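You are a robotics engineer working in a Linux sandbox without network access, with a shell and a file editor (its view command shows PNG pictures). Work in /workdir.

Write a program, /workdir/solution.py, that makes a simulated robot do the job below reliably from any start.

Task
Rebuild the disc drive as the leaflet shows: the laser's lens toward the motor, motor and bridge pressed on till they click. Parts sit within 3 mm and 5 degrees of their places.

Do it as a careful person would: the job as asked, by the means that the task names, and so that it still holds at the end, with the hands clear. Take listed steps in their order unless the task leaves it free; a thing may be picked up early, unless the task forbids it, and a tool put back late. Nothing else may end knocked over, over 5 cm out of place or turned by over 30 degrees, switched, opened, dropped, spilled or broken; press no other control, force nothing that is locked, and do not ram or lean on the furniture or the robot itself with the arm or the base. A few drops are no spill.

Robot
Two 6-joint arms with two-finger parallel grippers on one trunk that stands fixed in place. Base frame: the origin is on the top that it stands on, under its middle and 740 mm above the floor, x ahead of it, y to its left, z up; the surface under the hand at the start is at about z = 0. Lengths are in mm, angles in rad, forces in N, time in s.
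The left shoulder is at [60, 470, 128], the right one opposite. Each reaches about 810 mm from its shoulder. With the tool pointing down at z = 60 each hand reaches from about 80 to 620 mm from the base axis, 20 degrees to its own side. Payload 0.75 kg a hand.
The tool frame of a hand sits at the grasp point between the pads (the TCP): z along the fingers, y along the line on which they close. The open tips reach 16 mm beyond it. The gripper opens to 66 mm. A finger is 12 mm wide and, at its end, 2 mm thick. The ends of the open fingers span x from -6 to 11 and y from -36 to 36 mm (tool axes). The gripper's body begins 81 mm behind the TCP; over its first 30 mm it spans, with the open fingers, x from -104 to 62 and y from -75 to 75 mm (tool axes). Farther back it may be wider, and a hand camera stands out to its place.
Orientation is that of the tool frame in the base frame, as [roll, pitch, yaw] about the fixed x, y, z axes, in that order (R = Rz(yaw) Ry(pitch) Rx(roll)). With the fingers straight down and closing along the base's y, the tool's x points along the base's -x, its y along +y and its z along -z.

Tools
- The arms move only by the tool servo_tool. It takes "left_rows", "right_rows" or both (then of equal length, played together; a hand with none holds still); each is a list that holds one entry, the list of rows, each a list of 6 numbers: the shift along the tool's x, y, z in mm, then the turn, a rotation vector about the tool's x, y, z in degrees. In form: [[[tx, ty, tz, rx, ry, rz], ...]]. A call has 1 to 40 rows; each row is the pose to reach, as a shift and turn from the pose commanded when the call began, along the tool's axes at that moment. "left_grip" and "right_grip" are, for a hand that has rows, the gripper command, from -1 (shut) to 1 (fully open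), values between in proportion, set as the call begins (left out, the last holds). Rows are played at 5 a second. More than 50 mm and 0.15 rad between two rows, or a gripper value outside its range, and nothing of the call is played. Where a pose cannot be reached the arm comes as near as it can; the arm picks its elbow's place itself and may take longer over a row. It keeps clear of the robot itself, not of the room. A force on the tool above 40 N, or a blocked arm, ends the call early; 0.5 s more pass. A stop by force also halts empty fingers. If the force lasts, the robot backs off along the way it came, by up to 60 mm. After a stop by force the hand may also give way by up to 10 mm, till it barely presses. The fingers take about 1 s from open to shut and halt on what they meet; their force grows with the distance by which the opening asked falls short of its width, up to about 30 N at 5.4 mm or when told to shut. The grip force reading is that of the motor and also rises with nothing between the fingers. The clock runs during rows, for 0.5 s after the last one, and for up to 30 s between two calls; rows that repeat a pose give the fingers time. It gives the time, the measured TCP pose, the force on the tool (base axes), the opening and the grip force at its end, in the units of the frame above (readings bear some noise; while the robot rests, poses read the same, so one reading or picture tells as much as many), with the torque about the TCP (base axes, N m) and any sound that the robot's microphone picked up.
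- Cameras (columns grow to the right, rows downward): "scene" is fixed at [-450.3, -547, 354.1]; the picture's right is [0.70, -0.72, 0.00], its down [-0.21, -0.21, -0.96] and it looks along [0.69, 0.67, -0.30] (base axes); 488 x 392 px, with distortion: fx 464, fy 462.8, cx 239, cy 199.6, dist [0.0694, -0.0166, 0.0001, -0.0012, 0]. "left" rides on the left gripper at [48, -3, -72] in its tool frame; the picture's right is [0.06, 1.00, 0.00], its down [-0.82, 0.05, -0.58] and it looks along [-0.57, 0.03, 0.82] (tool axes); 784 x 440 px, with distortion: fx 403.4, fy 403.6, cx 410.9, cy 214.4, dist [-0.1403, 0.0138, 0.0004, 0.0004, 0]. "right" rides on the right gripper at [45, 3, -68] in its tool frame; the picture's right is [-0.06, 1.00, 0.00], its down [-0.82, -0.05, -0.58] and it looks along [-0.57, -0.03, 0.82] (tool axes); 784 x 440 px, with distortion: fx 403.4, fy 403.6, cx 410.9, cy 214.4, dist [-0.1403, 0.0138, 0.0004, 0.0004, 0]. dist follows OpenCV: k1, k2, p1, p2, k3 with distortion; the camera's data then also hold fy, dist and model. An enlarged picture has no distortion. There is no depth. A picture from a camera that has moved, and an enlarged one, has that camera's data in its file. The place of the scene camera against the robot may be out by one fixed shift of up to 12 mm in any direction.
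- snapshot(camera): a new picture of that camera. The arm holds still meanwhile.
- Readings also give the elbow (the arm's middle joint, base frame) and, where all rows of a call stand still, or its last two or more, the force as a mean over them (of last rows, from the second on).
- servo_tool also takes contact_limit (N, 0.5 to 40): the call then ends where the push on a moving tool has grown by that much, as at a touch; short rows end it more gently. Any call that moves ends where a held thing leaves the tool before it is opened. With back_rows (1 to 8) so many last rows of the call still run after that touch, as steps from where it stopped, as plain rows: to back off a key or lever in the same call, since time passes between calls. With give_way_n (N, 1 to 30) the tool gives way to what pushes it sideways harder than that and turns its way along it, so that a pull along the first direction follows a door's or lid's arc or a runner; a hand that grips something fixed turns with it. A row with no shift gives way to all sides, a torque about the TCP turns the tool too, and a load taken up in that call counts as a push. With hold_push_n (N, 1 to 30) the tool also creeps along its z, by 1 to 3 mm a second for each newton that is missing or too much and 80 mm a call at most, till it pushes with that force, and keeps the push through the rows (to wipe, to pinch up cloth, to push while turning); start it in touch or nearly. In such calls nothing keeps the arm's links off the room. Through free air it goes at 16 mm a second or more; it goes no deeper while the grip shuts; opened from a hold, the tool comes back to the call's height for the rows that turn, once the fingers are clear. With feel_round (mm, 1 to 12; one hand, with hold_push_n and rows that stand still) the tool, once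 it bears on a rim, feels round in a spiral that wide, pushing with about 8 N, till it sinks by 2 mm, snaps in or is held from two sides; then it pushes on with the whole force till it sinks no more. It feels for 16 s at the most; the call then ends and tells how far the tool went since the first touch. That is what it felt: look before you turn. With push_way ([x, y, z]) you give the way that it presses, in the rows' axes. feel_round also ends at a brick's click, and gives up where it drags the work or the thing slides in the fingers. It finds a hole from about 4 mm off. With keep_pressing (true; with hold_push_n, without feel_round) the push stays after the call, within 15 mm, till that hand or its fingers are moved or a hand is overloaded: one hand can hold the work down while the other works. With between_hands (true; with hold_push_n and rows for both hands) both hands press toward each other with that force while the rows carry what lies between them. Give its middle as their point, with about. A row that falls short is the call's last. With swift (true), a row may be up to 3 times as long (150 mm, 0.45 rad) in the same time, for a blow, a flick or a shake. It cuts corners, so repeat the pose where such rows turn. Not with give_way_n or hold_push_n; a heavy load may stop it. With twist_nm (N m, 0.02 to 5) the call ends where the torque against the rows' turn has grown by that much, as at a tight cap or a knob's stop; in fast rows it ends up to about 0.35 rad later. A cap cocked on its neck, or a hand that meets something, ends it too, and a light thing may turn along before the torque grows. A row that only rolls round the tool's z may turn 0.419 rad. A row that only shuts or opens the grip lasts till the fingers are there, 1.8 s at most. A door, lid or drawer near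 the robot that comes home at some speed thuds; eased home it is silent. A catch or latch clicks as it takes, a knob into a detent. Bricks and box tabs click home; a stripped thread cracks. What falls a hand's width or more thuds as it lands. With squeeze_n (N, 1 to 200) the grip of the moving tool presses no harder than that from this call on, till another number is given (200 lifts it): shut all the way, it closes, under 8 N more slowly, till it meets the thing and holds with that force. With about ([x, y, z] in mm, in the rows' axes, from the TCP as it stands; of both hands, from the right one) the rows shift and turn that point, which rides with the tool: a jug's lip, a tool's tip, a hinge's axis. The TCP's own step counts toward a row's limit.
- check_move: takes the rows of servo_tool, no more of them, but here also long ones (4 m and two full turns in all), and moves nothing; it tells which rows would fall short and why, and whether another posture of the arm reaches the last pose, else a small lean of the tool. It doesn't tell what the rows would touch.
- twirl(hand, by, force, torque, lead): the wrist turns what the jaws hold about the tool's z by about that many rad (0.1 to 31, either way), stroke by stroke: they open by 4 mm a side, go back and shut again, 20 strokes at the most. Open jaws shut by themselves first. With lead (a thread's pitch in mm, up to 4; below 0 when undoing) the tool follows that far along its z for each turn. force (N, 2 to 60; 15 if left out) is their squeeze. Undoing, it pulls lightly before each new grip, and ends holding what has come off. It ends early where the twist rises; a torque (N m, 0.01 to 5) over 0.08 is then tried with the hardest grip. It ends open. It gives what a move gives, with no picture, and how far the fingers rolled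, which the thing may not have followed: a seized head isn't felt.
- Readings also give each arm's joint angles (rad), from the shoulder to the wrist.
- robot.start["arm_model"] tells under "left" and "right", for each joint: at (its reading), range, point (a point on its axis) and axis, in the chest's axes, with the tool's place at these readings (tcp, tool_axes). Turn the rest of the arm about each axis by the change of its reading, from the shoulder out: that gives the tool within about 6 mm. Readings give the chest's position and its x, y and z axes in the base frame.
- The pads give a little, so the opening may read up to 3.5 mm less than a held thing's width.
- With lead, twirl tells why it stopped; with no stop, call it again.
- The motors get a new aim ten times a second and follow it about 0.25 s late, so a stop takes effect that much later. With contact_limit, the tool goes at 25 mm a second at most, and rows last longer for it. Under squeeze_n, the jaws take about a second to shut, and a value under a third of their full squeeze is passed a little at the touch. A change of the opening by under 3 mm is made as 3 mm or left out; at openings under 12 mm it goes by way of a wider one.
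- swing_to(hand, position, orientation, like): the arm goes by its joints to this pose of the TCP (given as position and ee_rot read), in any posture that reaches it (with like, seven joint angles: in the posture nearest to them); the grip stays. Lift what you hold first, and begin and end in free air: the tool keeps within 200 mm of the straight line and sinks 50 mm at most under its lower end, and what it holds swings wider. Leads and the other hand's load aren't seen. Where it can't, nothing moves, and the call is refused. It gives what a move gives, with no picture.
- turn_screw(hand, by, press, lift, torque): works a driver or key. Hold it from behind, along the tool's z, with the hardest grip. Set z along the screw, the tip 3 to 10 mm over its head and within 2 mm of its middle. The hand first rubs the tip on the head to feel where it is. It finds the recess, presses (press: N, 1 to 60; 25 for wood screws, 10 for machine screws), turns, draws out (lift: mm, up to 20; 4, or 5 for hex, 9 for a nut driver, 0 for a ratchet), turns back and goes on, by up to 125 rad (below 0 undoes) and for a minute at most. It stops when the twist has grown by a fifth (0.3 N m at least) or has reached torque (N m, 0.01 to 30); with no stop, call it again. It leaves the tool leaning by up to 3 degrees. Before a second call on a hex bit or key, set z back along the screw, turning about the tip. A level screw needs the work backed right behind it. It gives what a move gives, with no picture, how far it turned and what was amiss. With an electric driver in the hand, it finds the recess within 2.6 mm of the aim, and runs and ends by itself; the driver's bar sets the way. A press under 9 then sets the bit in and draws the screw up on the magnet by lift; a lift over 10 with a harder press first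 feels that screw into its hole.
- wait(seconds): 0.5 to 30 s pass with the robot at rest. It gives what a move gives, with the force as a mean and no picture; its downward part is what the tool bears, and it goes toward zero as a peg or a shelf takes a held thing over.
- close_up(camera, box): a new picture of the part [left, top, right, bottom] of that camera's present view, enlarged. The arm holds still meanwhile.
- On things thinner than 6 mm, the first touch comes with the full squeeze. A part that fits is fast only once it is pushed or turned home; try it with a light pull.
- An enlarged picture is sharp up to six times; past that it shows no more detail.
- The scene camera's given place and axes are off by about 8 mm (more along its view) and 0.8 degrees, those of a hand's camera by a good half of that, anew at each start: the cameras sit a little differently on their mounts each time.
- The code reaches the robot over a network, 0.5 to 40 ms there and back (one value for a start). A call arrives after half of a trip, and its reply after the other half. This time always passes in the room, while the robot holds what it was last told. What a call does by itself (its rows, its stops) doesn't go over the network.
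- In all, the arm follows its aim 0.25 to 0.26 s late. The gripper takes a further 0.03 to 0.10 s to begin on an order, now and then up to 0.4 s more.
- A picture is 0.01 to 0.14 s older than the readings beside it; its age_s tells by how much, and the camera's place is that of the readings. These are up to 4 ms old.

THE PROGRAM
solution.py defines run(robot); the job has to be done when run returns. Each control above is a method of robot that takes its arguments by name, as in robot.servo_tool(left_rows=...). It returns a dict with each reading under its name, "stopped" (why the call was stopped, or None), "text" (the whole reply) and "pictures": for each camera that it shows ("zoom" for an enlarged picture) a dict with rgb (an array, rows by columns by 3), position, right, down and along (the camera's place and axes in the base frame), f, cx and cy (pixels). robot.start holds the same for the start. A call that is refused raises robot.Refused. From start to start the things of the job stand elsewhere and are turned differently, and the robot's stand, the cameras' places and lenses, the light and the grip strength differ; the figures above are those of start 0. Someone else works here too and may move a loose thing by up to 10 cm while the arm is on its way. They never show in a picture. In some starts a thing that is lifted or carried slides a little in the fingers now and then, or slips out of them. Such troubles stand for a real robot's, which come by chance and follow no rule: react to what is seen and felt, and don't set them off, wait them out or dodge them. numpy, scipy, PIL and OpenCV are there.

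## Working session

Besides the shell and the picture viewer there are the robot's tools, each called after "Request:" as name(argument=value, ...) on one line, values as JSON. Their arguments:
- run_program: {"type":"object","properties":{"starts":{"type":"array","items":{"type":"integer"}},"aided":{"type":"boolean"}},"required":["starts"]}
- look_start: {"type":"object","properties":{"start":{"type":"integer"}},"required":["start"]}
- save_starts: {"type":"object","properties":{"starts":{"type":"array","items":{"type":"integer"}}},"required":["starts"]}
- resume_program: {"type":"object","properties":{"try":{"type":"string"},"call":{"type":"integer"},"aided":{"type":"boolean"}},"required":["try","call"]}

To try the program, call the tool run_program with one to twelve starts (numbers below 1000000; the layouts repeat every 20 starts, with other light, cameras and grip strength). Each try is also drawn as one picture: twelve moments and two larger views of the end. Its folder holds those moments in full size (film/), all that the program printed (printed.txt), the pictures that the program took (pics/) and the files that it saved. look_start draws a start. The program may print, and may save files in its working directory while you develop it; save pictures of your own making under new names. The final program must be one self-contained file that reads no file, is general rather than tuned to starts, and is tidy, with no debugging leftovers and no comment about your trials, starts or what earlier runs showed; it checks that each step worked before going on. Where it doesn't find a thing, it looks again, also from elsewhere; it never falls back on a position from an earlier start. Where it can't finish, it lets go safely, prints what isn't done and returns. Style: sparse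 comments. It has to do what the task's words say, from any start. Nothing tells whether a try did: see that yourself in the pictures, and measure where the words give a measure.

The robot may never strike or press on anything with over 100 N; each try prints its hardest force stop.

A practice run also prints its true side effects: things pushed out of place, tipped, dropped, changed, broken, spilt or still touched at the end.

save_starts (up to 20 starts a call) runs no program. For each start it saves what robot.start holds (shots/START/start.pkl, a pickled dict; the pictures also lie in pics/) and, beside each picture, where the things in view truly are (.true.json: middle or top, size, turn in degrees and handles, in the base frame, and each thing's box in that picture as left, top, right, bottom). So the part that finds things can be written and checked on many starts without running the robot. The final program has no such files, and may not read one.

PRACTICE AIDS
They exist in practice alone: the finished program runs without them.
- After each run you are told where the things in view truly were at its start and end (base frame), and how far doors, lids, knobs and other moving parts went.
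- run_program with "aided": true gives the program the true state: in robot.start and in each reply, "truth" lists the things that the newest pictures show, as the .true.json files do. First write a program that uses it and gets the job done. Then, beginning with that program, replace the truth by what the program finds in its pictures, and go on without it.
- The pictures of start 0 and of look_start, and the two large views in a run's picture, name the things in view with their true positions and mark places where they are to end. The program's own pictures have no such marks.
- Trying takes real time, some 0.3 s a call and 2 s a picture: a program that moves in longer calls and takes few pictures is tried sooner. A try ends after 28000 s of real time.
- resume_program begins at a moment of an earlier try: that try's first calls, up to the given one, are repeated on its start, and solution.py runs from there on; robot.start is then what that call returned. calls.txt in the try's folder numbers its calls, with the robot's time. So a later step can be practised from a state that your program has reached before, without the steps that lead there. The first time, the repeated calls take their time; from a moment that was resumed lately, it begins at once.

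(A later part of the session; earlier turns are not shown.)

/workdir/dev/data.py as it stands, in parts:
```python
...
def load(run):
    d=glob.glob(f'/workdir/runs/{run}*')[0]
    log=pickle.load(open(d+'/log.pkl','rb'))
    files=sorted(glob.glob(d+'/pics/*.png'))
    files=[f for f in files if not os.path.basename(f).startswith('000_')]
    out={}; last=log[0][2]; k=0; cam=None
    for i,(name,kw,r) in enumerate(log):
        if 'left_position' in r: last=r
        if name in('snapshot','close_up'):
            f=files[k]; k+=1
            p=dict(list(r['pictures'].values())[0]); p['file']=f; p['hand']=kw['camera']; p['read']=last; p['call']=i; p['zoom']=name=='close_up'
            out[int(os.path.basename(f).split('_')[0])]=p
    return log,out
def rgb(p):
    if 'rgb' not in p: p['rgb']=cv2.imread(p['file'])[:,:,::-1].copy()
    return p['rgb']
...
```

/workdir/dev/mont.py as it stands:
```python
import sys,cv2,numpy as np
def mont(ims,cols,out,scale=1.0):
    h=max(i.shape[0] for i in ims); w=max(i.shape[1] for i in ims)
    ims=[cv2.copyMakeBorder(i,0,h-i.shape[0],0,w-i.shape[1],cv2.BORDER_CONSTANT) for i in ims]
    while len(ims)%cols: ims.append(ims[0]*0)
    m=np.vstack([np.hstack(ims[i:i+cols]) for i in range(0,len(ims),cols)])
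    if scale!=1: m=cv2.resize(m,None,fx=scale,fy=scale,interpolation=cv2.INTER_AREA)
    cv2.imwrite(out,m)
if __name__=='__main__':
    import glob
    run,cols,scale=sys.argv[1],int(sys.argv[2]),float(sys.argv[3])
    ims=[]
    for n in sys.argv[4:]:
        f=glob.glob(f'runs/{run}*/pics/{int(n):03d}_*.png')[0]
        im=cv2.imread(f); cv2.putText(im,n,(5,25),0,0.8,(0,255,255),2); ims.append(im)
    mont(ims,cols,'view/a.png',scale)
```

```bash
cd /workdir; mkdir -p src; cat > src/a_vision.py <<'E'
import numpy as np
import cv2
from scipy.spatial.transform import Rotation

UP = np.array([0.0, 0.0, 1.0])


# ---------------------------------------------------------------- poses

def pose(R=None, p=(0, 0, 0)):
    T = np.eye(4)
    if R is not None:
        T[:3, :3] = R
    T[:3, 3] = p
    return T


def inv(T):
    return pose(T[:3, :3].T, -T[:3, :3].T @ T[:3, 3])


def rot(vector):
    return cv2.Rodrigues(np.asarray(vector, float))[0]


def rotvec(R):
    return Rotation.from_matrix(R[:3, :3]).as_rotvec()


def spin(degrees):
    return rot(UP * np.radians(degrees))


def apply(T, P):
    return np.asarray(P, float) @ T[:3, :3].T + T[:3, 3]


def unit(v):
    return v / (np.linalg.norm(v, axis=-1, keepdims=True) + 1e-12)


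def moved(T, x):
    """T shifted by x[:3] and turned by x[3:] about its own origin, in the outer axes."""
    return pose(rot(x[3:]) @ T[:3, :3], T[:3, 3] + x[:3])


def gap(A, B):
    """The x for which moved(B, x) is A."""
    return np.r_[A[:3, 3] - B[:3, 3], rotvec(A[:3, :3] @ B[:3, :3].T)]


# ---------------------------------------------------------------- shapes

class Shape:
    """Solids, and the edges that they show.

    boxes: (x0, x1, y0, y1, z0, z1); rounds: upright cylinders (x, y, radius, z0, z1);
    rings: circles drawn on upper faces (x, y, radius, z); lines: (a, b) drawn on upper faces;
    blanks: boxes that only hide things.
    """

    def __init__(self, boxes=(), rounds=(), rings=(), lines=(), blanks=(), step=2.0):
        self.boxes = np.array(list(boxes) + list(blanks), float).reshape(-1, 6)
        self.rounds = np.array(rounds, float).reshape(-1, 5)
        self.step = step
        self.parts = []
        axes = np.eye(3)
        for box in boxes:
            ends = np.reshape(box, (3, 2)).astype(float)
            for k in range(3):
                i, j = (k + 1) % 3, (k + 2) % 3
                for a in (0, 1):
                    for b in (0, 1):
                        p = axes[i] * ends[i, a] + axes[j] * ends[j, b]
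                        self._line(p + axes[k] * ends[k, 0], p + axes[k] * ends[k, 1],
                                   axes[i] * (2 * a - 1), axes[j] * (2 * b - 1))
        for x, y, r, z0, z1 in rounds:
            self._circle(x, y, r, z1, UP, True)
            self._circle(x, y, r, z0, -UP, True)
        for x, y, r, z in rings:
            self._circle(x, y, r, z, UP, False)
        for a, b in lines:
            self._line(np.array(a, float), np.array(b, float), UP, UP)
        columns = [np.vstack(c) for c in zip(*self.parts)] or [np.zeros((0, 3))] * 4
        self.points, self.tangents, self.face_a, self.face_b = columns

    def _spread(self, length, least=1):
        n = max(least, int(length / self.step + 0.37))
        return ((np.arange(n) + 0.5) / n)[:, None]

    def _line(self, a, b, face_a, face_b):
        length = np.linalg.norm(b - a)
        if length > 1.3 * self.step:
            P = a + self._spread(length) * (b - a)
            self.parts.append([P] + [np.tile(v, (len(P), 1)) for v in (unit(b - a), face_a, face_b)])

    def _circle(self, x, y, r, z, face, solid):
        t = 2 * np.pi * self._spread(2 * np.pi * r, 8)
        out = np.hstack([np.cos(t), np.sin(t), 0 * t])
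        flat = np.tile(face, (len(t), 1))
        self.parts.append([[x, y, z] + r * out, np.cross(UP, out), flat, out if solid else flat])

    def edges(self, eye):
        """Edge points, their directions, and which of them face the eye."""
        P, D = [self.points], [self.tangents]
        to_eye = unit(eye - self.points)
        facing = [np.maximum((to_eye * self.face_a).sum(1), (to_eye * self.face_b).sum(1)) > 0.03]
        for x, y, r, z0, z1 in self.rounds:
            d = eye[:2] - [x, y]
            half = np.arccos(min(1.0, r / (np.hypot(*d) + 1e-9)))
            z = z0 + self._spread(z1 - z0) * (z1 - z0)
            steep = np.hypot(*d) > r + 0.15 * abs(eye[2] - z1) and z1 - z0 > self.step
            for a in np.arctan2(d[1], d[0]) + np.array([-half, half]):
                P.append([x + r * np.cos(a), y + r * np.sin(a), 0] + z * UP)
                D.append(np.tile(UP, (len(z), 1)))
                facing.append(np.full(len(z), steep))
        return np.vstack(P), np.vstack(D), np.concatenate(facing)

    def hides(self, P, eye, grow=-0.08):
        """Which of the points P the solids, grown by so much, hide from the eye."""
        d = (eye - P)[:, None, :]
        d = np.where(np.abs(d) < 1e-6, 1e-6, d)
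        hidden = np.zeros(len(P), bool)
        if len(self.boxes):
            a = (self.boxes[:, 0::2] - grow - P[:, None]) / d
            b = (self.boxes[:, 1::2] + grow - P[:, None]) / d
            near, far = np.minimum(a, b).max(2), np.maximum(a, b).min(2)
            hidden |= (np.maximum(near, 0) < np.minimum(far, 1)).any(1)
        if len(self.rounds):
            o = P[:, None, :2] - self.rounds[:, :2]
            a = (d[..., :2] ** 2).sum(2)
            b = (o * d[..., :2]).sum(2)
            root = b * b - a * ((o * o).sum(2) - (self.rounds[:, 2] + grow) ** 2)
            half = np.sqrt(np.maximum(root, 0))
            u = (self.rounds[:, 3] - grow - P[:, None, 2]) / d[..., 2]
            v = (self.rounds[:, 4] + grow - P[:, None, 2]) / d[..., 2]
            near = np.maximum((-b - half) / a, np.minimum(u, v))
            far = np.minimum((-b + half) / a, np.maximum(u, v))
            hidden |= ((root > 0) & (np.maximum(near, 0) < np.minimum(far, 1))).any(1)
        return hidden


# ---------------------------------------------------------------- pictures

class Picture:
    def __init__(self, data):
        self.rgb = np.ascontiguousarray(data["rgb"])
        self.height, self.width = self.rgb.shape[:2]
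        self.f = float(data["f"])
        self.K = np.array([[self.f, 0, data["cx"]], [0, data.get("fy", self.f), data["cy"]], [0, 0, 1]])
        self.dist = np.array(data.get("dist", np.zeros(5)), float)
        axes = np.array([data["right"], data["down"], data["along"]], float).T
        self.given = pose(Rotation.from_matrix(axes).as_matrix(), data["position"])
        self.covered = np.zeros((self.height, self.width), bool)
        self.tone = cv2.GaussianBlur(np.sqrt(self.rgb.astype(np.float32) + 20) * 20, (0, 0), 0.7)
        self._slopes = None

    def project(self, P):
        z = np.maximum(P[..., 2], 1.0)
        x, y = P[..., 0] / z, P[..., 1] / z
        k1, k2, p1, p2 = self.dist[:4]
        r2 = x * x + y * y
        g = 1 + k1 * np.minimum(r2, 2.5) + k2 * np.minimum(r2, 2.5) ** 2
        u = x * g + 2 * p1 * x * y + p2 * (r2 + 2 * x * x)
        v = y * g + p1 * (r2 + 2 * y * y) + 2 * p2 * x * y
        return np.stack([u * self.K[0, 0] + self.K[0, 2], v * self.K[1, 1] + self.K[1, 2]], -1)

    def rays(self, uv):
        uv = np.asarray(uv, float).reshape(-1, 1, 2)
        xy = cv2.undistortPointsIter(uv, self.K, self.dist, None, None, (cv2.TERM_CRITERIA_COUNT, 12, 0))[:, 0]
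        return np.c_[xy, np.ones(len(xy))]

    def shows(self, P, margin=3):
        """Which points (camera frame) lie in the picture and not behind the fingers."""
        uv = self.project(P)
        ok = (P[:, 2] > 20) & (uv > margin).all(1) & (uv < [self.width - 1 - margin, self.height - 1 - margin]).all(1)
        u, v = np.round(uv[ok]).astype(int).T
        ok[ok] = ~self.covered[v, u]
        return ok

    def sample(self, image, uv):
        uv = uv.astype(np.float32)
        return cv2.remap(image, uv[..., 0], uv[..., 1], cv2.INTER_LINEAR, borderMode=cv2.BORDER_REPLICATE)

    def slopes(self):
        """The colour structure tensor (xx, xy, yy)."""
        if self._slopes is None:
            soft = cv2.GaussianBlur(self.tone, (0, 0), 0.6)
            gx, gy = (cv2.Sobel(soft, cv2.CV_32F, *d) / 8 for d in ((1, 0), (0, 1)))
            self._slopes = np.dstack([(gx * gx).sum(2), (gx * gy).sum(2), (gy * gy).sum(2)])
        return self._slopes


class Outline:
    """The edges of a shape that a picture should show, with the shape at T in the camera frame."""

    def __init__(self, picture, shape, T, others=()):
        self.picture = picture
        eye = inv(T)[:3, 3]
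        P, D, ok = shape.edges(eye)
        C = apply(T, P)
        ok &= picture.shows(C)
        ok &= np.abs((D * unit(eye - P)).sum(1)) < 0.97
        ok[ok] = ~shape.hides(P[ok], eye)
        for other, at, grow in others:
            back = inv(at)
            ok[ok] = ~other.hides(apply(back, C[ok]), back[:3, 3], grow)
        self.index = np.flatnonzero(ok)
        self.P, self.D = P[ok], D[ok]

    def drawn(self, T):
        """Pixel places and unit normals."""
        uv = self.picture.project(apply(T, self.P))
        along = unit(self.picture.project(apply(T, self.P + 0.1 * self.D)) - uv)
        return uv, along[:, ::-1] * [-1, 1]

    def seek(self, T, reach, keep=4):
        """Finds the strongest image edges within reach (pixels) across each edge point."""
        pic = self.picture
        uv, normal = self.drawn(T)
        along = normal[:, ::-1] * [-1, 1]
        s = np.arange(-reach - 1.5, reach + 1.6, 0.5)
        line = uv[:, None] + s[None, :, None] * normal[:, None]
        tone = sum(pic.sample(pic.tone, line + k * along[:, None]) for k in (-1.6, 0, 1.6)) / 3
        g = np.linalg.norm(tone[:, 3:] - tone[:, :-3], axis=2) / 1.5
        s = (s[3:] + s[:-3]) / 2
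        a, b, c = g[:, :-2], g[:, 1:-1], g[:, 2:]
        strength = np.where((b > a) & (b >= c), b, 0)
        at = s[1:-1] + 0.25 * (a - c) / np.minimum(a - 2 * b + c, -1e-6)
        best = np.argsort(-strength, axis=1)[:, :keep]
        strength, at = np.take_along_axis(strength, best, 1), np.take_along_axis(at, best, 1)
        at = np.where(strength > 0, at, 0)
        self.weight = np.clip((strength - 3.0) / 7.0, 0, 1)
        found = uv[:, None] + at[..., None] * normal[:, None]
        self.found = pic.rays(found).reshape(len(uv), -1, 3)[..., :2]
        C = apply(T, self.P)
        D = self.D @ T[:3, :3].T
        flat = unit(D[:, :2] - C[:, :2] / C[:, 2:] * D[:, 2:])
        self.normal = flat[:, ::-1] * [-1, 1]

    def misfit(self, T, scale):
        """Residuals (pixels), weights and the Jacobian against moved(T, x)."""
        C = apply(T, self.P)
        xy = C[:, :2] / C[:, 2:]
        f = self.picture.f
        r = f * ((xy[:, None] - self.found) * self.normal[:, None]).sum(2)
        w = self.weight * np.maximum(1 - (r / scale) ** 2, 0) ** 2
        pick = np.argmax(w, axis=1)[:, None]
        r, w = np.take_along_axis(r, pick, 1)[:, 0], np.take_along_axis(w, pick, 1)[:, 0]
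        J = f * np.c_[self.normal, -(self.normal * xy).sum(1)] / C[:, 2:]
        return r, w, np.hstack([J, np.cross(C - T[:3, 3], J)])

    def slide(self, T, reach, count=3):
        """The best few shifts (pixels) of the whole outline, with their scores."""
        uv, n = self.drawn(T)
        uv, n = uv[::1 + len(uv) // 350], n[::1 + len(n) // 350]
        stride = 1.0 if reach < 25 else 2.0
        s = np.arange(-reach, reach + 0.1, stride)
        shifts = np.stack(np.meshgrid(s, s), -1).reshape(-1, 2)
        S = self.picture.sample(self.picture.slopes(), uv[:, None] + shifts[None])
        nx, ny = n[:, :1].astype(np.float32), n[:, 1:].astype(np.float32)
        across = S[..., 0] * nx * nx + 2 * S[..., 1] * nx * ny + S[..., 2] * ny * ny
        total = S[..., 0] + S[..., 2] + 1e-3
        score = (across / (total + 50) * (across / total) ** 3).mean(0).reshape(len(s), len(s))
        peaks = np.flatnonzero(score >= cv2.dilate(score, np.ones((3, 3), np.uint8)))
        peaks = peaks[np.argsort(-score.ravel()[peaks])[:count]]
        return [(shifts[k], score.ravel()[k]) for k in peaks]


class Fit:
    def __init__(self, T, score, count, information):
        self.T, self.score, self.count, self.information = T, score, count, information


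NO_FIT = Fit(np.eye(4), 0.0, 0, np.zeros((6, 6)))


def belief(shift, turn):
    """Information matrix for a doubt of so many mm and degrees."""
    return np.diag(1 / np.r_[np.broadcast_to(shift, 3), np.radians(np.broadcast_to(turn, 3))] ** 2)


def refine(picture, shape, T, guess, prior, others=(), scales=(5, 3, 1.8)):
    """Pulls the shape's pose onto the picture's edges; prior is the information in the guess."""
    for scale in scales:
        outline = Outline(picture, shape, T, others)
        if len(outline.P) < 12:
            return NO_FIT
        outline.seek(T, scale + 2)
        noise = max(1.0, len(outline.P) / 150) * (scale / 3) ** 2
        for _ in range(5):
            r, w, J = outline.misfit(T, scale)
            H = J.T @ (J * w[:, None]) / noise
            T = moved(T, -np.linalg.solve(H + prior, J.T @ (w * r) / noise + prior @ gap(T, guess)))
    r, w, J = outline.misfit(T, scales[-1])
    return Fit(T, float(w.mean()), len(w), H)


def locate(picture, shape, guess, prior, reach=12, others=(), tries=3):
    """Like refine, for a guess that may be off by reach pixels."""
    outline = Outline(picture, shape, guess, others)
    if len(outline.P) < 12:
        return NO_FIT
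    depth = np.median(apply(guess, outline.P)[:, 2])
    best = NO_FIT
    for shift, _ in outline.slide(guess, reach, tries):
        T = moved(guess, np.r_[shift * depth / picture.f, 0, 0, 0, 0])
        fit = refine(picture, shape, T, guess, prior, others)
        if fit.score > best.score:
            best = fit
    return best
E
cat > dev/bundle.py <<'E'
import sys; sys.path[:0]=['/workdir/dev','/workdir/src']
from data import load,rgb
from a_vision import *
from mont import mont
np.set_printoptions(precision=2,suppress=True,linewidth=170)
def pic(p):
    rgb(p); q=Picture(p)
    if not p['zoom']:
        m=np.zeros(q.covered.shape,np.uint8); dy=(-18,-25) if p['hand']=='right' else (0,0)
        if p['hand']=='right': polys=[[(0,270),(265,148),(283,195),(210,440),(0,440)],[(548,132),(784,225),(784,440),(635,440),(538,180)]]
        else: polys=[[(0,185),(282,110),(290,160),(200,440),(0,440)],[(530,124),(784,205),(784,440),(600,440),(520,165)]]
        for a in polys: cv2.fillPoly(m,[np.array(a)],1)
        q.covered=m>0
    return q
def draw(q,shape,T,others=(),s=1,crop=None,im=None):
    if im is None:
        im=cv2.resize((255*(q.rgb[:,:,::-1]/255.)**0.7).astype(np.uint8),None,fx=s,fy=s,interpolation=cv2.INTER_CUBIC)
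    o=Outline(q,shape,T,others)
    if len(o.P)<2: return im
    o.seek(T,3); r,w,J=o.misfit(T,1.8); uv,n=o.drawn(T)
    for (u,v),ww in zip(uv,w):
        cv2.circle(im,(int(((u+.5)*s-.5)*16),int(((v+.5)*s-.5)*16)),12,(0,255,0) if ww>0.3 else (0,0,255),-1,cv2.LINE_AA,4)
    if crop:
        a=np.maximum((uv.min(0)-crop)*s,0).astype(int); b=((uv.max(0)+crop)*s).astype(int); im=im[a[1]:b[1],a[0]:b[0]]
    return im
def bundle(make,th,free,views,scales=(4,3,2,1.8,1.8),pw=None,others=None):
    """views: list of [picture,T]"""
    th=dict(th); th0=dict(th); nf=len(free)
    for scale in scales:
        shp=make(th); alt=[make({**th,k:th[k]+0.002}) for k in free]
        for it in range(2):
          if it: shp=make(th); alt=[make({**th,k:th[k]+0.002}) for k in free]
          S=np.eye(nf)*0.5; g=0.5*np.array([th[k]-th0[k] for k in free]); keep=[]
          for i,v in enumerate(views):
            q,T=v[:2]; o=Outline(q,shp,T,v[2] if len(v)>2 else ()); o.seek(T,scale+2); r,w,J=o.misfit(T,scale); eye=inv(T)[:3,3]
            Jt=np.zeros((len(r),nf))
            n0=len(shp.edges(eye)[0])
            for j,a in enumerate(alt):
                Pa=a.edges(eye)[0]
                if len(Pa)==n0: Jt[:,j]=(J[:,:3]*((Pa[o.index]-o.P)@T[:3,:3].T)).sum(1)/0.002
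            A=J.T@(J*w[:,None])+belief(30,10 if pw is None else pw); B=J.T@(Jt*w[:,None]); b=J.T@(w*r); Ai=np.linalg.inv(A)
            S+=Jt.T@(Jt*w[:,None])-B.T@Ai@B; g+=Jt.T@(w*r)-B.T@Ai@b; keep.append((Ai,B,b,w.mean()))
          d=-np.linalg.solve(S,g) if nf else np.zeros(0)
          for k,x in zip(free,d): th[k]+=x
          for v,(Ai,B,b,_) in zip(views,keep): v[1]=moved(v[1],-Ai@(b+B@d))
    sd=np.sqrt(np.diag(np.linalg.inv(S))) if nf else []
    print('scores',np.array([k[3] for k in keep]))
    print(', '.join(f'{k}={th[k]:.2f}({s:.2f})' for k,s in zip(free,sd)))
    return th
E
cat > dev/m_chassis.py <<'E'
from bundle import *
import pickle
def make(t):
    t=type('t',(),t); B=[];C=[];R=[]
    B+=[(-t.X,t.X,-t.Y,t.Y,t.bz,t.fl),(t.X-t.w,t.X,-t.Y,t.Y,t.fl,t.wz),(t.f0,t.f1,-t.fy,t.fy,t.bz,t.fz),(t.p0,t.p1,t.p2,t.p3,t.fl,t.pz)]
    for s in(-1,1):
        B+=[(t.f1,t.X,*sorted((s*t.Y,s*(t.Y-t.w))),t.fl,t.wz),(t.t0,t.t1,*sorted((s*t.t2,s*t.t3)),t.fl,t.tz)]
        C+=[(t.gx,s*t.gy,t.gr,t.tz,t.gz)]; R+=[(t.gx,s*t.gy,t.gt,t.gtz)]
        for y in(t.oy0,t.oy1): C+=[(s*t.ox,y,t.orr,t.fl,t.oz)]; R+=[(s*t.ox,y,t.ot,t.otz)]
        for u in(-1,1):
            B+=[(*sorted((u*t.c0,u*t.c1)),*sorted((s*t.c2,s*t.c3)),t.bz,t.cz),(*sorted((u*t.c4,u*t.c0)),*sorted((s*t.c5,s*t.c3)),t.bz,t.cz)]
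    for x in(t.ix0,t.ix1): C+=[(x,t.iy,t.ir,t.fl,t.iz)]; R+=[(x,t.iy,t.it,t.itz)]
    C+=[(t.kx,t.ky,t.kr,t.pz,t.kz),(t.hx,t.hy,t.hr,t.bz,t.hz)]; R+=[(t.hx,t.hy,t.hi,t.hz)]
    B+=[(t.b0,t.b1,t.b2,t.b3,t.bz-8,t.bz)]
    return Shape(B,C,R)
th=dict(X=75,Y=85,bz=8,fl=11,w=2,wz=20,f0=-75,f1=-72,fy=85,fz=25,p0=24,p1=67.5,p2=-78,p3=-24,pz=13,t0=-32,t1=-8,t2=72.5,t3=83,tz=50.3,gx=-20,gy=77.5,gr=2.5,gz=57.5,gt=1.2,gtz=59,
 oy0=2,oy1=42,ox=48,orr=2.5,oz=30,ot=1.2,otz=31.7,c0=75.5,c1=83.4,c2=50,c3=93.5,c4=43.5,c5=85.5,cz=14,ix0=-46,ix1=-16,iy=-46,ir=2,iz=24,it=1,itz=25.5,kx=48,ky=-58,kr=9,kz=25.4,hx=-60,hy=130,hr=14,hz=15,hi=11.5,b0=-150,b1=150,b2=-340,b3=340)
if __name__=='__main__':
    log,P=load('004'); shp=make(th); views=[]; ns=[3,5,8,11,13,16,19,21,24,26,29,31,33,118,120,122,124,127,129]
    W=pose(p=(275,-22,0))
    for n in ns:
        q=pic(P[n]); best=NO_FIT
        G=inv(q.given)@W
        for a in(0,2,4):
          for b in (0,-2,2):
            tcp=np.array(P[n]['read'][P[n]['hand']+'_position']); sh=np.array([60,-470 if P[n]['hand']=='right' else 470,0]); ax=unit(np.cross(UP,tcp-sh))
            Tc=moved(q.given,np.r_[0,0,0,ax*np.radians(a)+np.cross(ax,UP)*np.radians(b)]); G=inv(Tc)@W
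            f=locate(q,shp,G,belief(20,5),40,tries=2)
            f=refine(q,shp,f.T,G,belief(20,5),scales=(8,5,3,1.8)) if f.score else f
            if f.score>best.score: best=f
        views.append([q,best.T]); g=gap(W@inv(best.T),q.given); print(n,round(best.score,2),best.count,g[:3],np.degrees(g[3:]))
    pickle.dump((ns,[v[1] for v in views]),open('/workdir/dev/ch_init.pkl','wb'))
    mont([draw(q,shp,T) for q,T in views[:6]],2,'/workdir/view/a.png')
E
cd dev; time python3 m_chassis.py
```

```text
3 0.75 1776 [ 4.69 -5.83 -1.14] [-1.31  2.79 -0.45]
5 0.71 1862 [ 5.44 -5.74 -3.15] [-1.45  2.77 -1.38]
8 0.47 1923 [ 6.64 -6.29 -3.65] [-1.61  2.25 -2.47]
11 0.76 1580 [ 4.1  -6.82 -2.85] [-1.24  2.93 -1.52]
13 0.72 1746 [ 5.99 -8.56 -3.15] [-1.37  3.35 -1.37]
16 0.69 2339 [ 1.94 -5.16 -4.43] [-0.39  3.69 -1.42]
19 0.67 1736 [ 3.73 -9.25 -4.8 ] [-0.93  3.13 -1.39]
21 0.72 1240 [  5.49 -10.42  -8.19] [-0.92  3.23 -1.16]
24 0.69 1417 [  5.94 -14.31 -18.6 ] [-2.24  5.06 -0.17]
26 0.71 2453 [ 3.34 -8.14 -3.53] [-0.96  3.25 -1.25]
29 0.73 2229 [ 5.24 -5.27 -4.02] [-1.84  2.51 -0.92]
31 0.71 1655 [ 8.18 -5.79 -5.24] [-1.76  2.85 -1.23]
33 0.76 1584 [ 8.23 -6.83 -5.77] [-1.47  2.85 -0.8 ]
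118 0.69 1438 [-1.88 -3.89  1.36] [ 2.46 -3.43  1.82]
120 0.73 1485 [-1.74 -2.94  4.01] [ 2.29 -3.88  1.39]
122 0.76 1554 [-2.36 -2.29  7.28] [ 1.99 -3.77  1.63]
124 0.69 1912 [-0.9   1.58  6.21] [ 2.3  -2.48  0.89]
127 0.68 1650 [-2.57 -1.83  9.29] [ 1.49 -3.37  1.85]
129 0.72 1542 [-1.08 -2.63  6.06] [ 1.36 -2.78  2.78]
real	0m33.736s
user	0m33.738s
sys	0m0.592s
```

View /workdir/view/a.png

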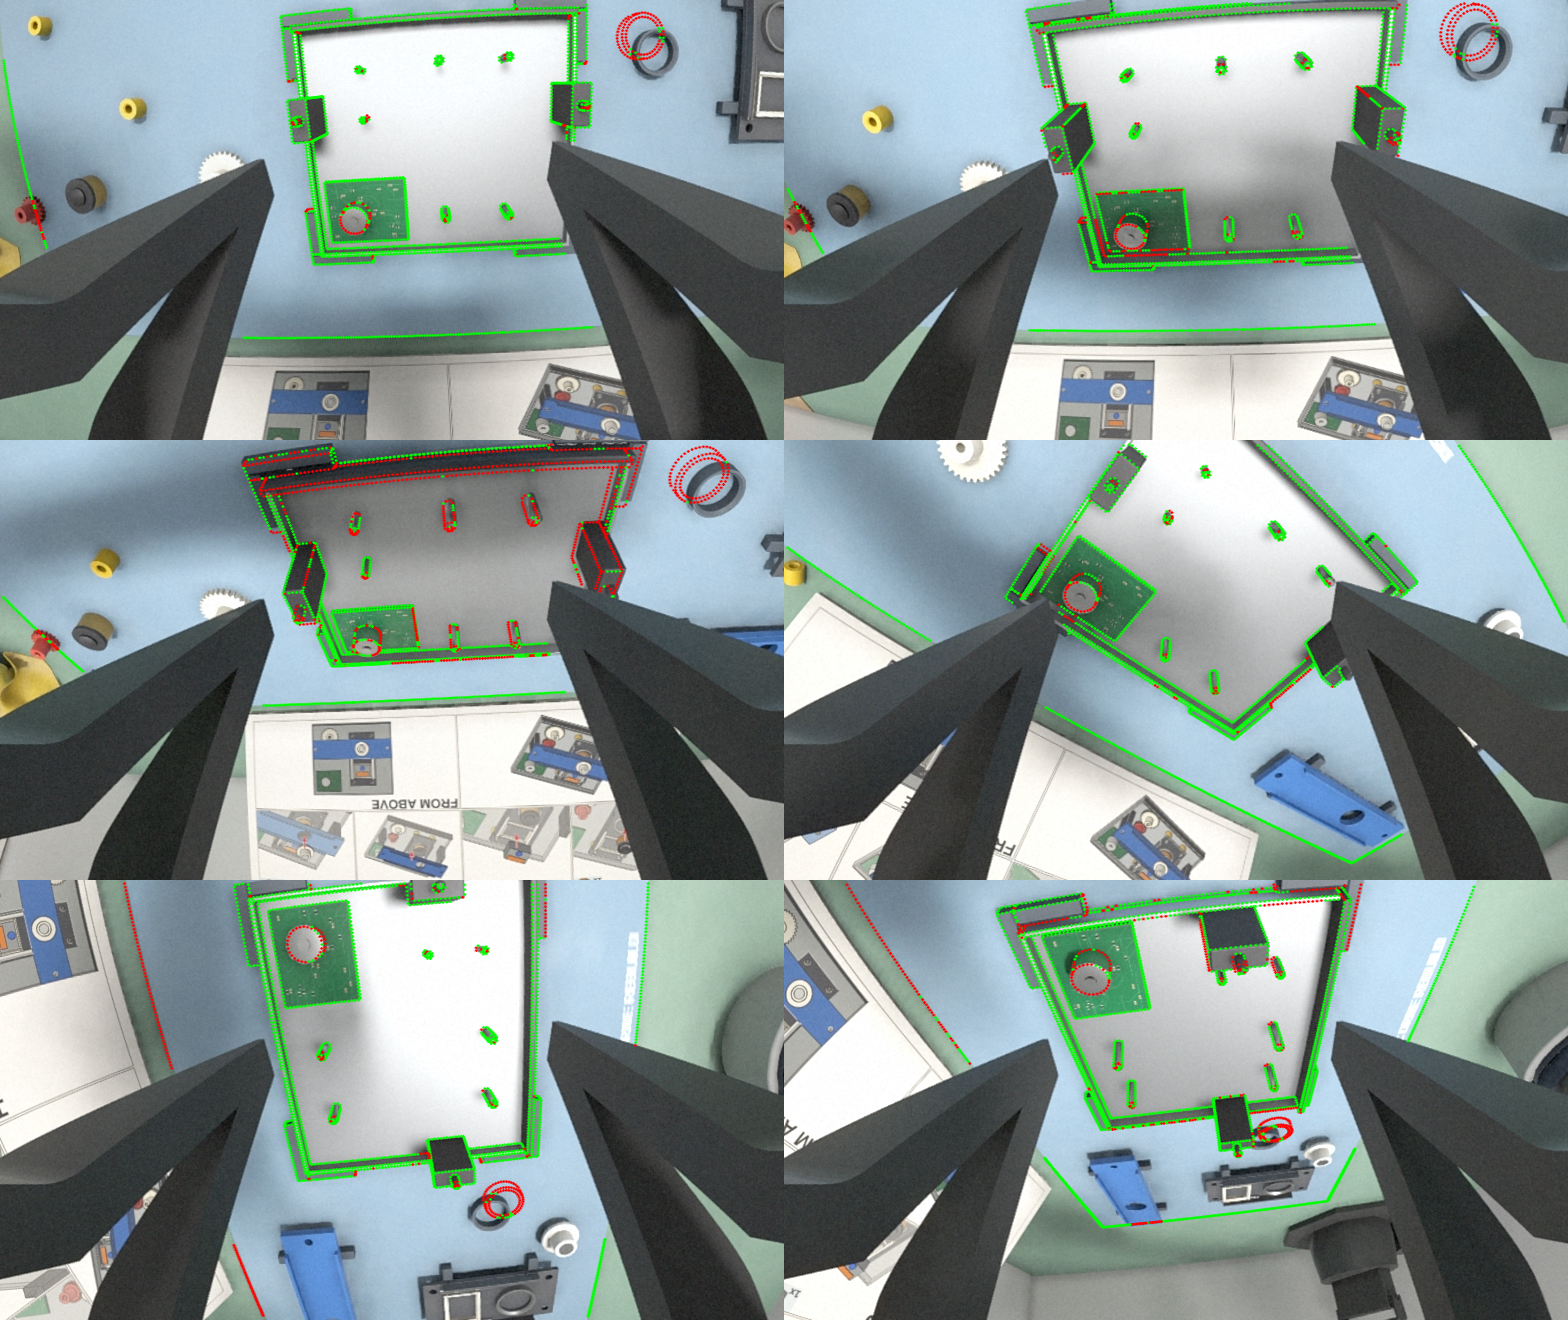

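```bash
cd /workdir/dev; cat > b_chassis.py <<'E'
from m_chassis import *
log,P=load('004'); ns,Ts=pickle.load(open('ch_init.pkl','rb'))
views=[[pic(P[n]),T] for n,T in zip(ns,Ts)]
for z,n in((9,8),(17,16)): views.append([pic(P[z]),Ts[ns.index(n)]]); ns.append(z)
th.update(hx=-50,hy=137,kr=10,hr=14.5,hi=11.5,hz=16)
free=[k for k in th if k not in('bz','ox','b0','b2','gtz')]
th2=bundle(make,th,[k for k in free if k[0] in 'hk'],views,scales=(8,5,3))
th2=bundle(make,th2,free,views,scales=(3,2,1.5,1.5))
pickle.dump((th2,ns,[v[1] for v in views]),open('ch_fit.pkl','wb'))
shp=make(th2)
mont([draw(q,shp,T,s=2) for q,T in views[-2:]],1,'/workdir/view/a.png')
E
time python3 b_chassis.py
```

```text
scores [0.89 0.84 0.75 0.89 0.88 0.85 0.84 0.83 0.82 0.85 0.86 0.85 0.88 0.84 0.86 0.89 0.82 0.85 0.85 0.65 0.77]
kx=48.09(0.03), ky=-58.11(0.03), kr=9.84(0.02), kz=25.75(0.05), hx=-49.78(0.04), hy=137.89(0.06), hr=12.96(0.03), hz=15.53(0.09), hi=11.93(0.04)
scores [0.87 0.77 0.71 0.86 0.86 0.8  0.8  0.76 0.75 0.79 0.78 0.82 0.87 0.79 0.84 0.85 0.77 0.78 0.8  0.69 0.72]
X=75.12(0.02), Y=85.27(0.02), fl=11.69(0.05), w=2.04(0.01), wz=20.02(0.05), f0=-75.15(0.03), f1=-71.80(0.02), fy=84.97(0.08), fz=24.13(0.05), p0=23.96(0.02), p1=68.05(0.04), p2=-78.15(0.03), p3=-24.02(0.02), pz=12.94(0.06), t0=-31.81(0.03), t1=-8.18(0.03), t2=72.57(0.02), t3=82.93(0.03), tz=49.98(0.05), gx=-20.00(0.03), gy=77.78(0.03), gr=2.39(0.02), gz=57.44(0.10), gt=1.00(0.04), oy0=1.98(0.02), oy1=42.16(0.03), orr=2.44(0.01), oz=30.05(0.09), ot=0.99(0.03), otz=32.28(0.08), c0=75.74(0.04), c1=83.85(0.03), c2=50.21(0.05), c3=93.84(0.03), c4=45.13(0.04), c5=85.74(0.05), cz=14.20(0.05), ix0=-46.13(0.04), ix1=-15.55(0.03), iy=-46.14(0.03), ir=1.90(0.02), iz=23.26(0.10), it=0.81(0.03), itz=25.37(0.09), kx=48.25(0.03), ky=-58.18(0.03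), kr=9.85(0.02), kz=25.62(0.07), hx=-49.84(0.05), hy=138.78(0.07), hr=12.55(0.04), hz=15.30(0.10), hi=12.42(0.04), b1=149.15(0.05), b3=340.49(0.17)
real	0m17.348s
user	0m27.219s
sys	0m0.275s
```

View /workdir/view/a.png

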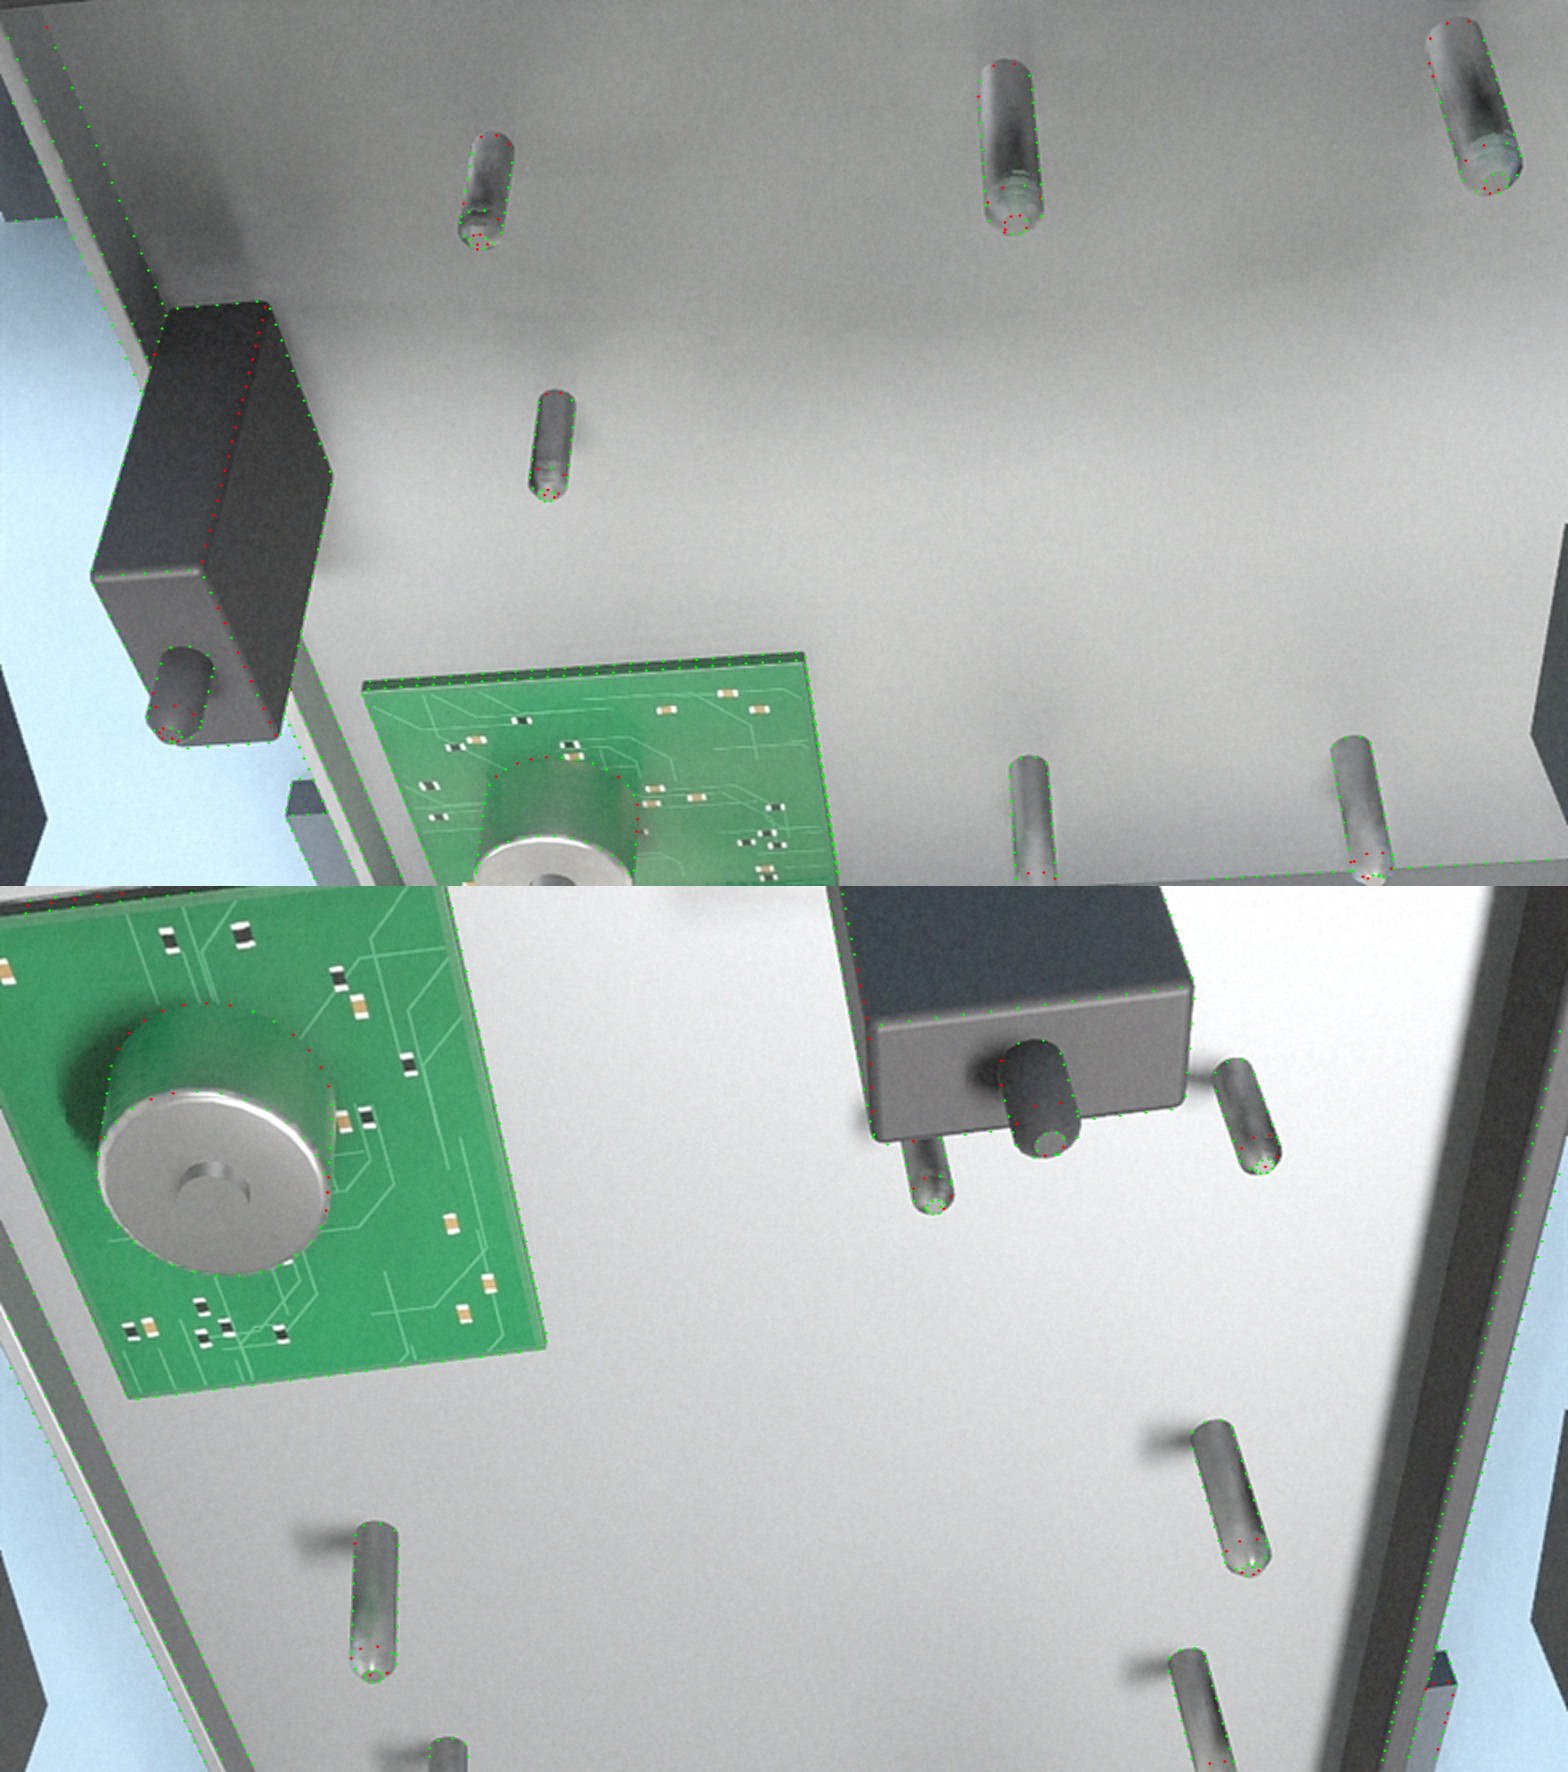

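```bash
cd /workdir/dev; cat > kin.py <<'E'
from bundle import *
import pickle
J=[0,1,3,4,5,6]
class Kin:
    def __init__(s,m,chest):
        s.q0=np.array(m['at'])[J]; s.pt=np.array(m['point'])[J]+chest; s.ax=unit(np.array(m['axis'])[J]); s.T0=pose(Rotation.from_matrix(np.array(m['tool_axes']).T).as_matrix(),np.array(m['tcp'])+chest)
    def fk(s,q,full=False):
        T=np.eye(4); pts=[];axs=[]
        for i in range(6):
            pts.append(apply(T,s.pt[i])); axs.append(T[:3,:3]@s.ax[i])
            R=rot(s.ax[i]*(q[i]-s.q0[i])); T=T@pose(R,s.pt[i]-R@s.pt[i])
        T=T@s.T0
        return (T,np.array(pts),np.array(axs)) if full else T
    def jac(s,q):
        T,p,a=s.fk(q,True); return np.hstack([np.cross(a,T[:3,3]-p),a]).T
def readT(r,h): return pose(Rotation.from_euler('xyz',r[h+'_ee_rot']).as_matrix(),r[h+'_position'])
def readq(r,h): return np.array(r[h+'_joint angles'])[J]
if __name__=='__main__':
    log,P=load('004'); th,ns,Ts=pickle.load(open('ch_fit.pkl','rb')); W=pose(p=(275,-22,0))
    st=log[0][2]
    for h in('right','left'):
        k=Kin(st['arm_model'][h],np.array([0,0,128.]))
        for n,T in zip(ns,Ts):
            p=P[n]
            if p['hand']!=h or p['zoom']: continue
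            q=readq(p['read'],h); Tr=readT(p['read'],h); g=gap(k.fk(q),Tr)
            given=Picture({**p,'rgb':rgb(p)}).given; mount=inv(Tr)@given
            true=W@inv(T)@inv(mount); e=gap(true,Tr)
            prev=[r for _,_,r in log[:p['call']-1] if 'left_position' in r][-1]
            print(n,'q',q,'fk',g[:3],'err',e[:3],'dq',np.degrees(np.linalg.solve(k.jac(q),e)),np.sign(q-readq(prev,h)).astype(int))
        print(mount)
E
python3 kin.py
```

```text
3 q [1.05 0.58 0.85 0.23 1.82 1.09] fk [0.37 0.03 0.45] err [ 1.79 -8.39 -1.76] dq [-1.48  0.43  0.12  2.23  2.15 -0.25] [ 1  1 -1  1  1  1]
5 q [1.21 0.46 1.16 0.01 1.54 1.21] fk [0.11 0.27 0.71] err [ 2.49 -8.76 -4.33] dq [-1.64  0.29  0.4   2.41  1.73 -0.33] [ 1 -1  1 -1 -1  1]
8 q [ 1.48  0.34  1.42 -0.36  1.36  1.56] fk [-0.44  0.24  0.03] err [  7.03 -11.13  -7.63] dq [-1.88  0.03  0.89  2.29  1.09 -0.12] [ 1 -1  1 -1 -1  1]
11 q [1.15 0.32 1.36 0.   1.44 0.37] fk [-0.32 -0.05  0.37] err [ 1.77 -9.29 -5.01] dq [-1.74  0.23  0.58  2.42  1.6  -0.44] [-1 -1 -1  1  1 -1]
13 q [ 1.13  0.57  0.95 -0.07  1.79 -0.45] fk [ 0.1  -0.17 -0.27] err [  1.9  -10.97  -3.67] dq [-1.73 -0.16  1.13  2.37  1.48 -0.32] [-1  1 -1 -1  1 -1]
16 q [ 0.91  0.04  1.86  0.25  0.99 -0.78] fk [0.   0.17 0.28] err [ 0.89 -5.76 -5.11] dq [-1.97  0.95 -0.22  3.06  2.21 -1.19] [-1 -1  1  1 -1 -1]
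19 q [ 1.02  0.42  1.18  0.01  1.52 -1.32] fk [-0.08  0.17  0.09] err [ 1.68 -9.8  -4.68] dq [-1.83  0.35  0.31  2.52  1.91 -0.53] [ 1  1 -1 -1  1 -1]
21 q [ 1.04  0.61  0.88 -0.01  1.65 -2.1 ] fk [-0.16  0.33 -0.18] err [  3.24 -10.28  -4.73] dq [-1.79  0.39  0.22  2.39  1.94 -0.47] [ 1  1 -1 -1  1 -1]
24 q [ 0.92  0.96  0.28  0.18  2.02 -2.15] fk [ 0.26 -0.22  0.05] err [  0.05 -15.88 -11.71] dq [-1.69 -4.8  12.54  1.76 -2.99 -1.52] [-1  1 -1  1  1 -1]
26 q [ 1.05  0.28  1.26  0.01  1.61 -0.52] fk [ 0.32 -0.16 -0.04] err [ 1.08 -9.65 -4.55] dq [-1.91  0.15  0.68  2.54  1.68 -0.62] [ 1 -1  1 -1 -1  1]
29 q [ 1.28  0.38  0.99 -0.01  1.76  1.28] fk [ 0.31 -0.09  0.65] err [ 2.76 -9.17 -4.82] dq [-1.6  -0.14  1.13  2.23  1.4  -0.27] [ 1  1 -1 -1  1  1]
31 q [ 1.22  0.58  0.93 -0.    1.64  1.99] fk [-0.15  0.11  0.21] err [ 4.14 -9.02 -4.88] dq [-1.67  0.42  0.23  2.28  1.88 -0.32] [-1  1 -1  1 -1  1]
33 q [1.18 0.72 0.69 0.   1.73 2.57] fk [ 0.37 -0.48 -0.26] err [ 4.82 -9.22 -4.86] dq [-1.69  0.53 -0.01  2.29  2.01 -0.43] [-1  1 -1  1  1  1]
[[ -0.06  -0.82  -0.57  47.7 ]
 [  1.    -0.05  -0.03   3.42]
 [ -0.    -0.58   0.82 -72.87]
 [  0.     0.     0.     1.  ]]
118 q [ 1.25  0.59  0.85 -0.    1.7   1.25] fk [ 0.11 -0.21 -0.02] err [3.08 0.72 5.56] dq [ 1.09  1.8  -4.18 -3.74  3.77  2.42] [ 1  1 -1 -1  1  1]
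120 q [1.2  0.52 1.08 0.   1.57 0.42] fk [ 0.38 -0.08  0.6 ] err [4.5  0.71 6.1 ] dq [ 1.14  0.95 -2.74 -4.11  2.67  2.72] [-1 -1  1  1 -1 -1]
122 q [ 1.12  0.49  1.09  0.    1.56 -0.46] fk [ 0.43  0.35 -0.24] err [4.49 0.05 5.82] dq [ 1.18  0.62 -2.15 -4.07  1.74  2.78] [-1 -1  1  1 -1 -1]
124 q [ 0.98  0.13  1.72  0.23  1.01 -0.69] fk [ 0.38  0.05 -0.01] err [2.97 3.86 3.56] dq [ 1.01 -0.36 -0.77 -4.47  1.05  3.48] [-1 -1  1  1 -1 -1]
127 q [ 1.07  0.58  0.92  0.01  1.62 -1.28] fk [ 0.08 -0.32  0.35] err [ 3.69 -1.04  6.03] dq [ 1.06  0.7  -2.37 -3.53  1.47  2.57] [ 1  1 -1 -1  1 -1]
129 q [ 1.24  0.96  0.24 -0.01  1.96  2.02] fk [0.18 0.13 0.05] err [1.01 0.44 8.76] dq [  0.91  21.67 -45.18  -3.13  24.03   2.41] [ 1  1 -1 -1  1  1]
[[  0.06  -0.82  -0.57  48.49]
 [  1.     0.05   0.03  -2.98]
 [  0.    -0.58   0.82 -70.91]
 [  0.     0.     0.     1.  ]]
```

```bash
cd /workdir/dev; cat > kin2.py <<'E'
from kin import *
from scipy.optimize import least_squares
log,P=load('004'); th,ns,Ts=pickle.load(open('ch_fit.pkl','rb')); W=pose(p=(275,-22,0)); st=log[0][2]
for h in('right','left'):
    k=Kin(st['arm_model'][h],np.array([0,0,128.])); D=[]
    for n,T in zip(ns,Ts):
        p=P[n]
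        if p['hand']!=h or p['zoom']: continue
        q=readq(p['read'],h); Tr=readT(p['read'],h); given=Picture({**p,'rgb':rgb(p)}).given; mount=inv(Tr)@given
        prev=[r for _,_,r in log[:p['call']-1] if 'left_position' in r][-1]
        D.append((q,Tr,mount,W@inv(T),np.sign(q-readq(prev,h))))
    for mode in range(4):
        def f(x):
            r=[]
            for q,Tr,mount,true,sg in D:
                T,pt,ax=k.fk(q,True); c=[(pt[1]+pt[2])/2,(pt[2]+pt[4])/2,(pt[4]+T[:3,3])/2]; m=[.8,.7,.8]; 
                tau=np.array([sum(m[j]*np.cross(c[j]-pt[i],[0,0,-9.81e-3])@ax[i] for j in range(3) if i<=[1,3,5][j]) for i in range(6)])
                dq=np.radians(x[:6]+(mode&1)*x[12:18]*sg+(mode>>1)*x[18:24]*tau)
                M=moved(mount,np.r_[x[6:9],np.radians(x[9:12])])
                g=gap(k.fk(q+dq)@inv(k.fk(q))@Tr@M@pose(p=(0,0,200)),true@pose(p=(0,0,200))); r+=list(g[:3]/.5)+list(np.degrees(g[3:])/.15)
            return np.r_[r,x[:6]/3,x[6:9]/3,x[9:12]/.4,x[12:18]/.3,x[18:24]/.5]
        s=least_squares(f,np.zeros(24)); R=s.fun[:-24].reshape(-1,6)*[.5,.5,.5,.15,.15,.15]
        print(h,mode,'rms',np.sqrt((R**2).mean(0)),'\n   off',s.x[:6],'mount',s.x[6:12],'\n   bl',s.x[12:18],'grav',s.x[18:24])
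E
python3 kin2.py
```

```text
right 0 rms [0.99 1.34 1.65 0.43 0.34 0.11] 
   off [-1.72  0.74 -1.34  2.23  3.43 -0.25] mount [ 1.24 -0.13  6.61 -0.27 -0.18 -0.04] 
   bl [0. 0. 0. 0. 0. 0.] grav [0. 0. 0. 0. 0. 0.]
right 1 rms [0.99 1.28 1.6  0.41 0.36 0.12] 
   off [-1.72  0.73 -1.41  2.23  3.5  -0.24] mount [ 1.23 -0.15  7.06 -0.25 -0.17 -0.03] 
   bl [-0.02  0.07  0.1  -0.06  0.06 -0.04] grav [0. 0. 0. 0. 0. 0.]
right 2 rms [0.82 1.12 1.28 0.29 0.25 0.08] 
   off [-1.72  0.45  8.9   2.24  3.13 -0.28] mount [ 1.02 -0.03  5.85 -0.24 -0.15 -0.03] 
   bl [-0. -0.  0.  0.  0.  0.] grav [-0.    0.02 -2.94  0.45  0.97  0.  ]
right 3 rms [0.8  1.08 1.19 0.29 0.25 0.08] 
   off [-1.71 -0.01  8.81  2.23  3.17 -0.27] mount [ 0.98 -0.04  6.02 -0.26 -0.15 -0.03] 
   bl [ 0.01 -0.07  0.04  0.    0.   -0.04] grav [-0.    0.09 -2.93  0.42  0.91  0.  ]
left 0 rms [0.28 0.6  1.24 0.24 0.13 0.1 ] 
   off [ 0.97  0.5   0.   -3.47 -0.09  2.49] mount [ -0.77   0.42 -10.42  -0.66   0.12  -0.03] 
   bl [0. 0. 0. 0. 0. 0.] grav [0. 0. 0. 0. 0. 0.]
left 1 rms [0.23 0.47 1.03 0.24 0.13 0.05] 
   off [ 0.96  0.53 -0.08 -3.45 -0.01  2.44] mount [ -0.59   0.29 -10.19  -0.7    0.06  -0.03] 
   bl [ 0.01 -0.15 -0.14  0.   -0.11 -0.1 ] grav [0. 0. 0. 0. 0. 0.]
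left 2 rms [0.17 0.43 0.7  0.17 0.11 0.08] 
   off [ 0.92  1.26 -3.37 -3.37  0.11  2.42] mount [ -0.47   0.21 -10.33  -0.75   0.03  -0.03] 
   bl [ 0. -0.  0.  0. -0. -0.] grav [-0.   -0.08  0.92 -0.11 -0.81  0.  ]
left 3 rms [0.17 0.34 0.68 0.17 0.12 0.04] 
   off [ 0.93  1.14 -3.48 -3.38  0.18  2.4 ] mount [-0.48  0.16 -9.93 -0.77  0.01 -0.03] 
   bl [ 0.02 -0.06 -0.09  0.03 -0.09 -0.08] grav [-0.   -0.07  0.94 -0.   -0.71  0.  ]
```

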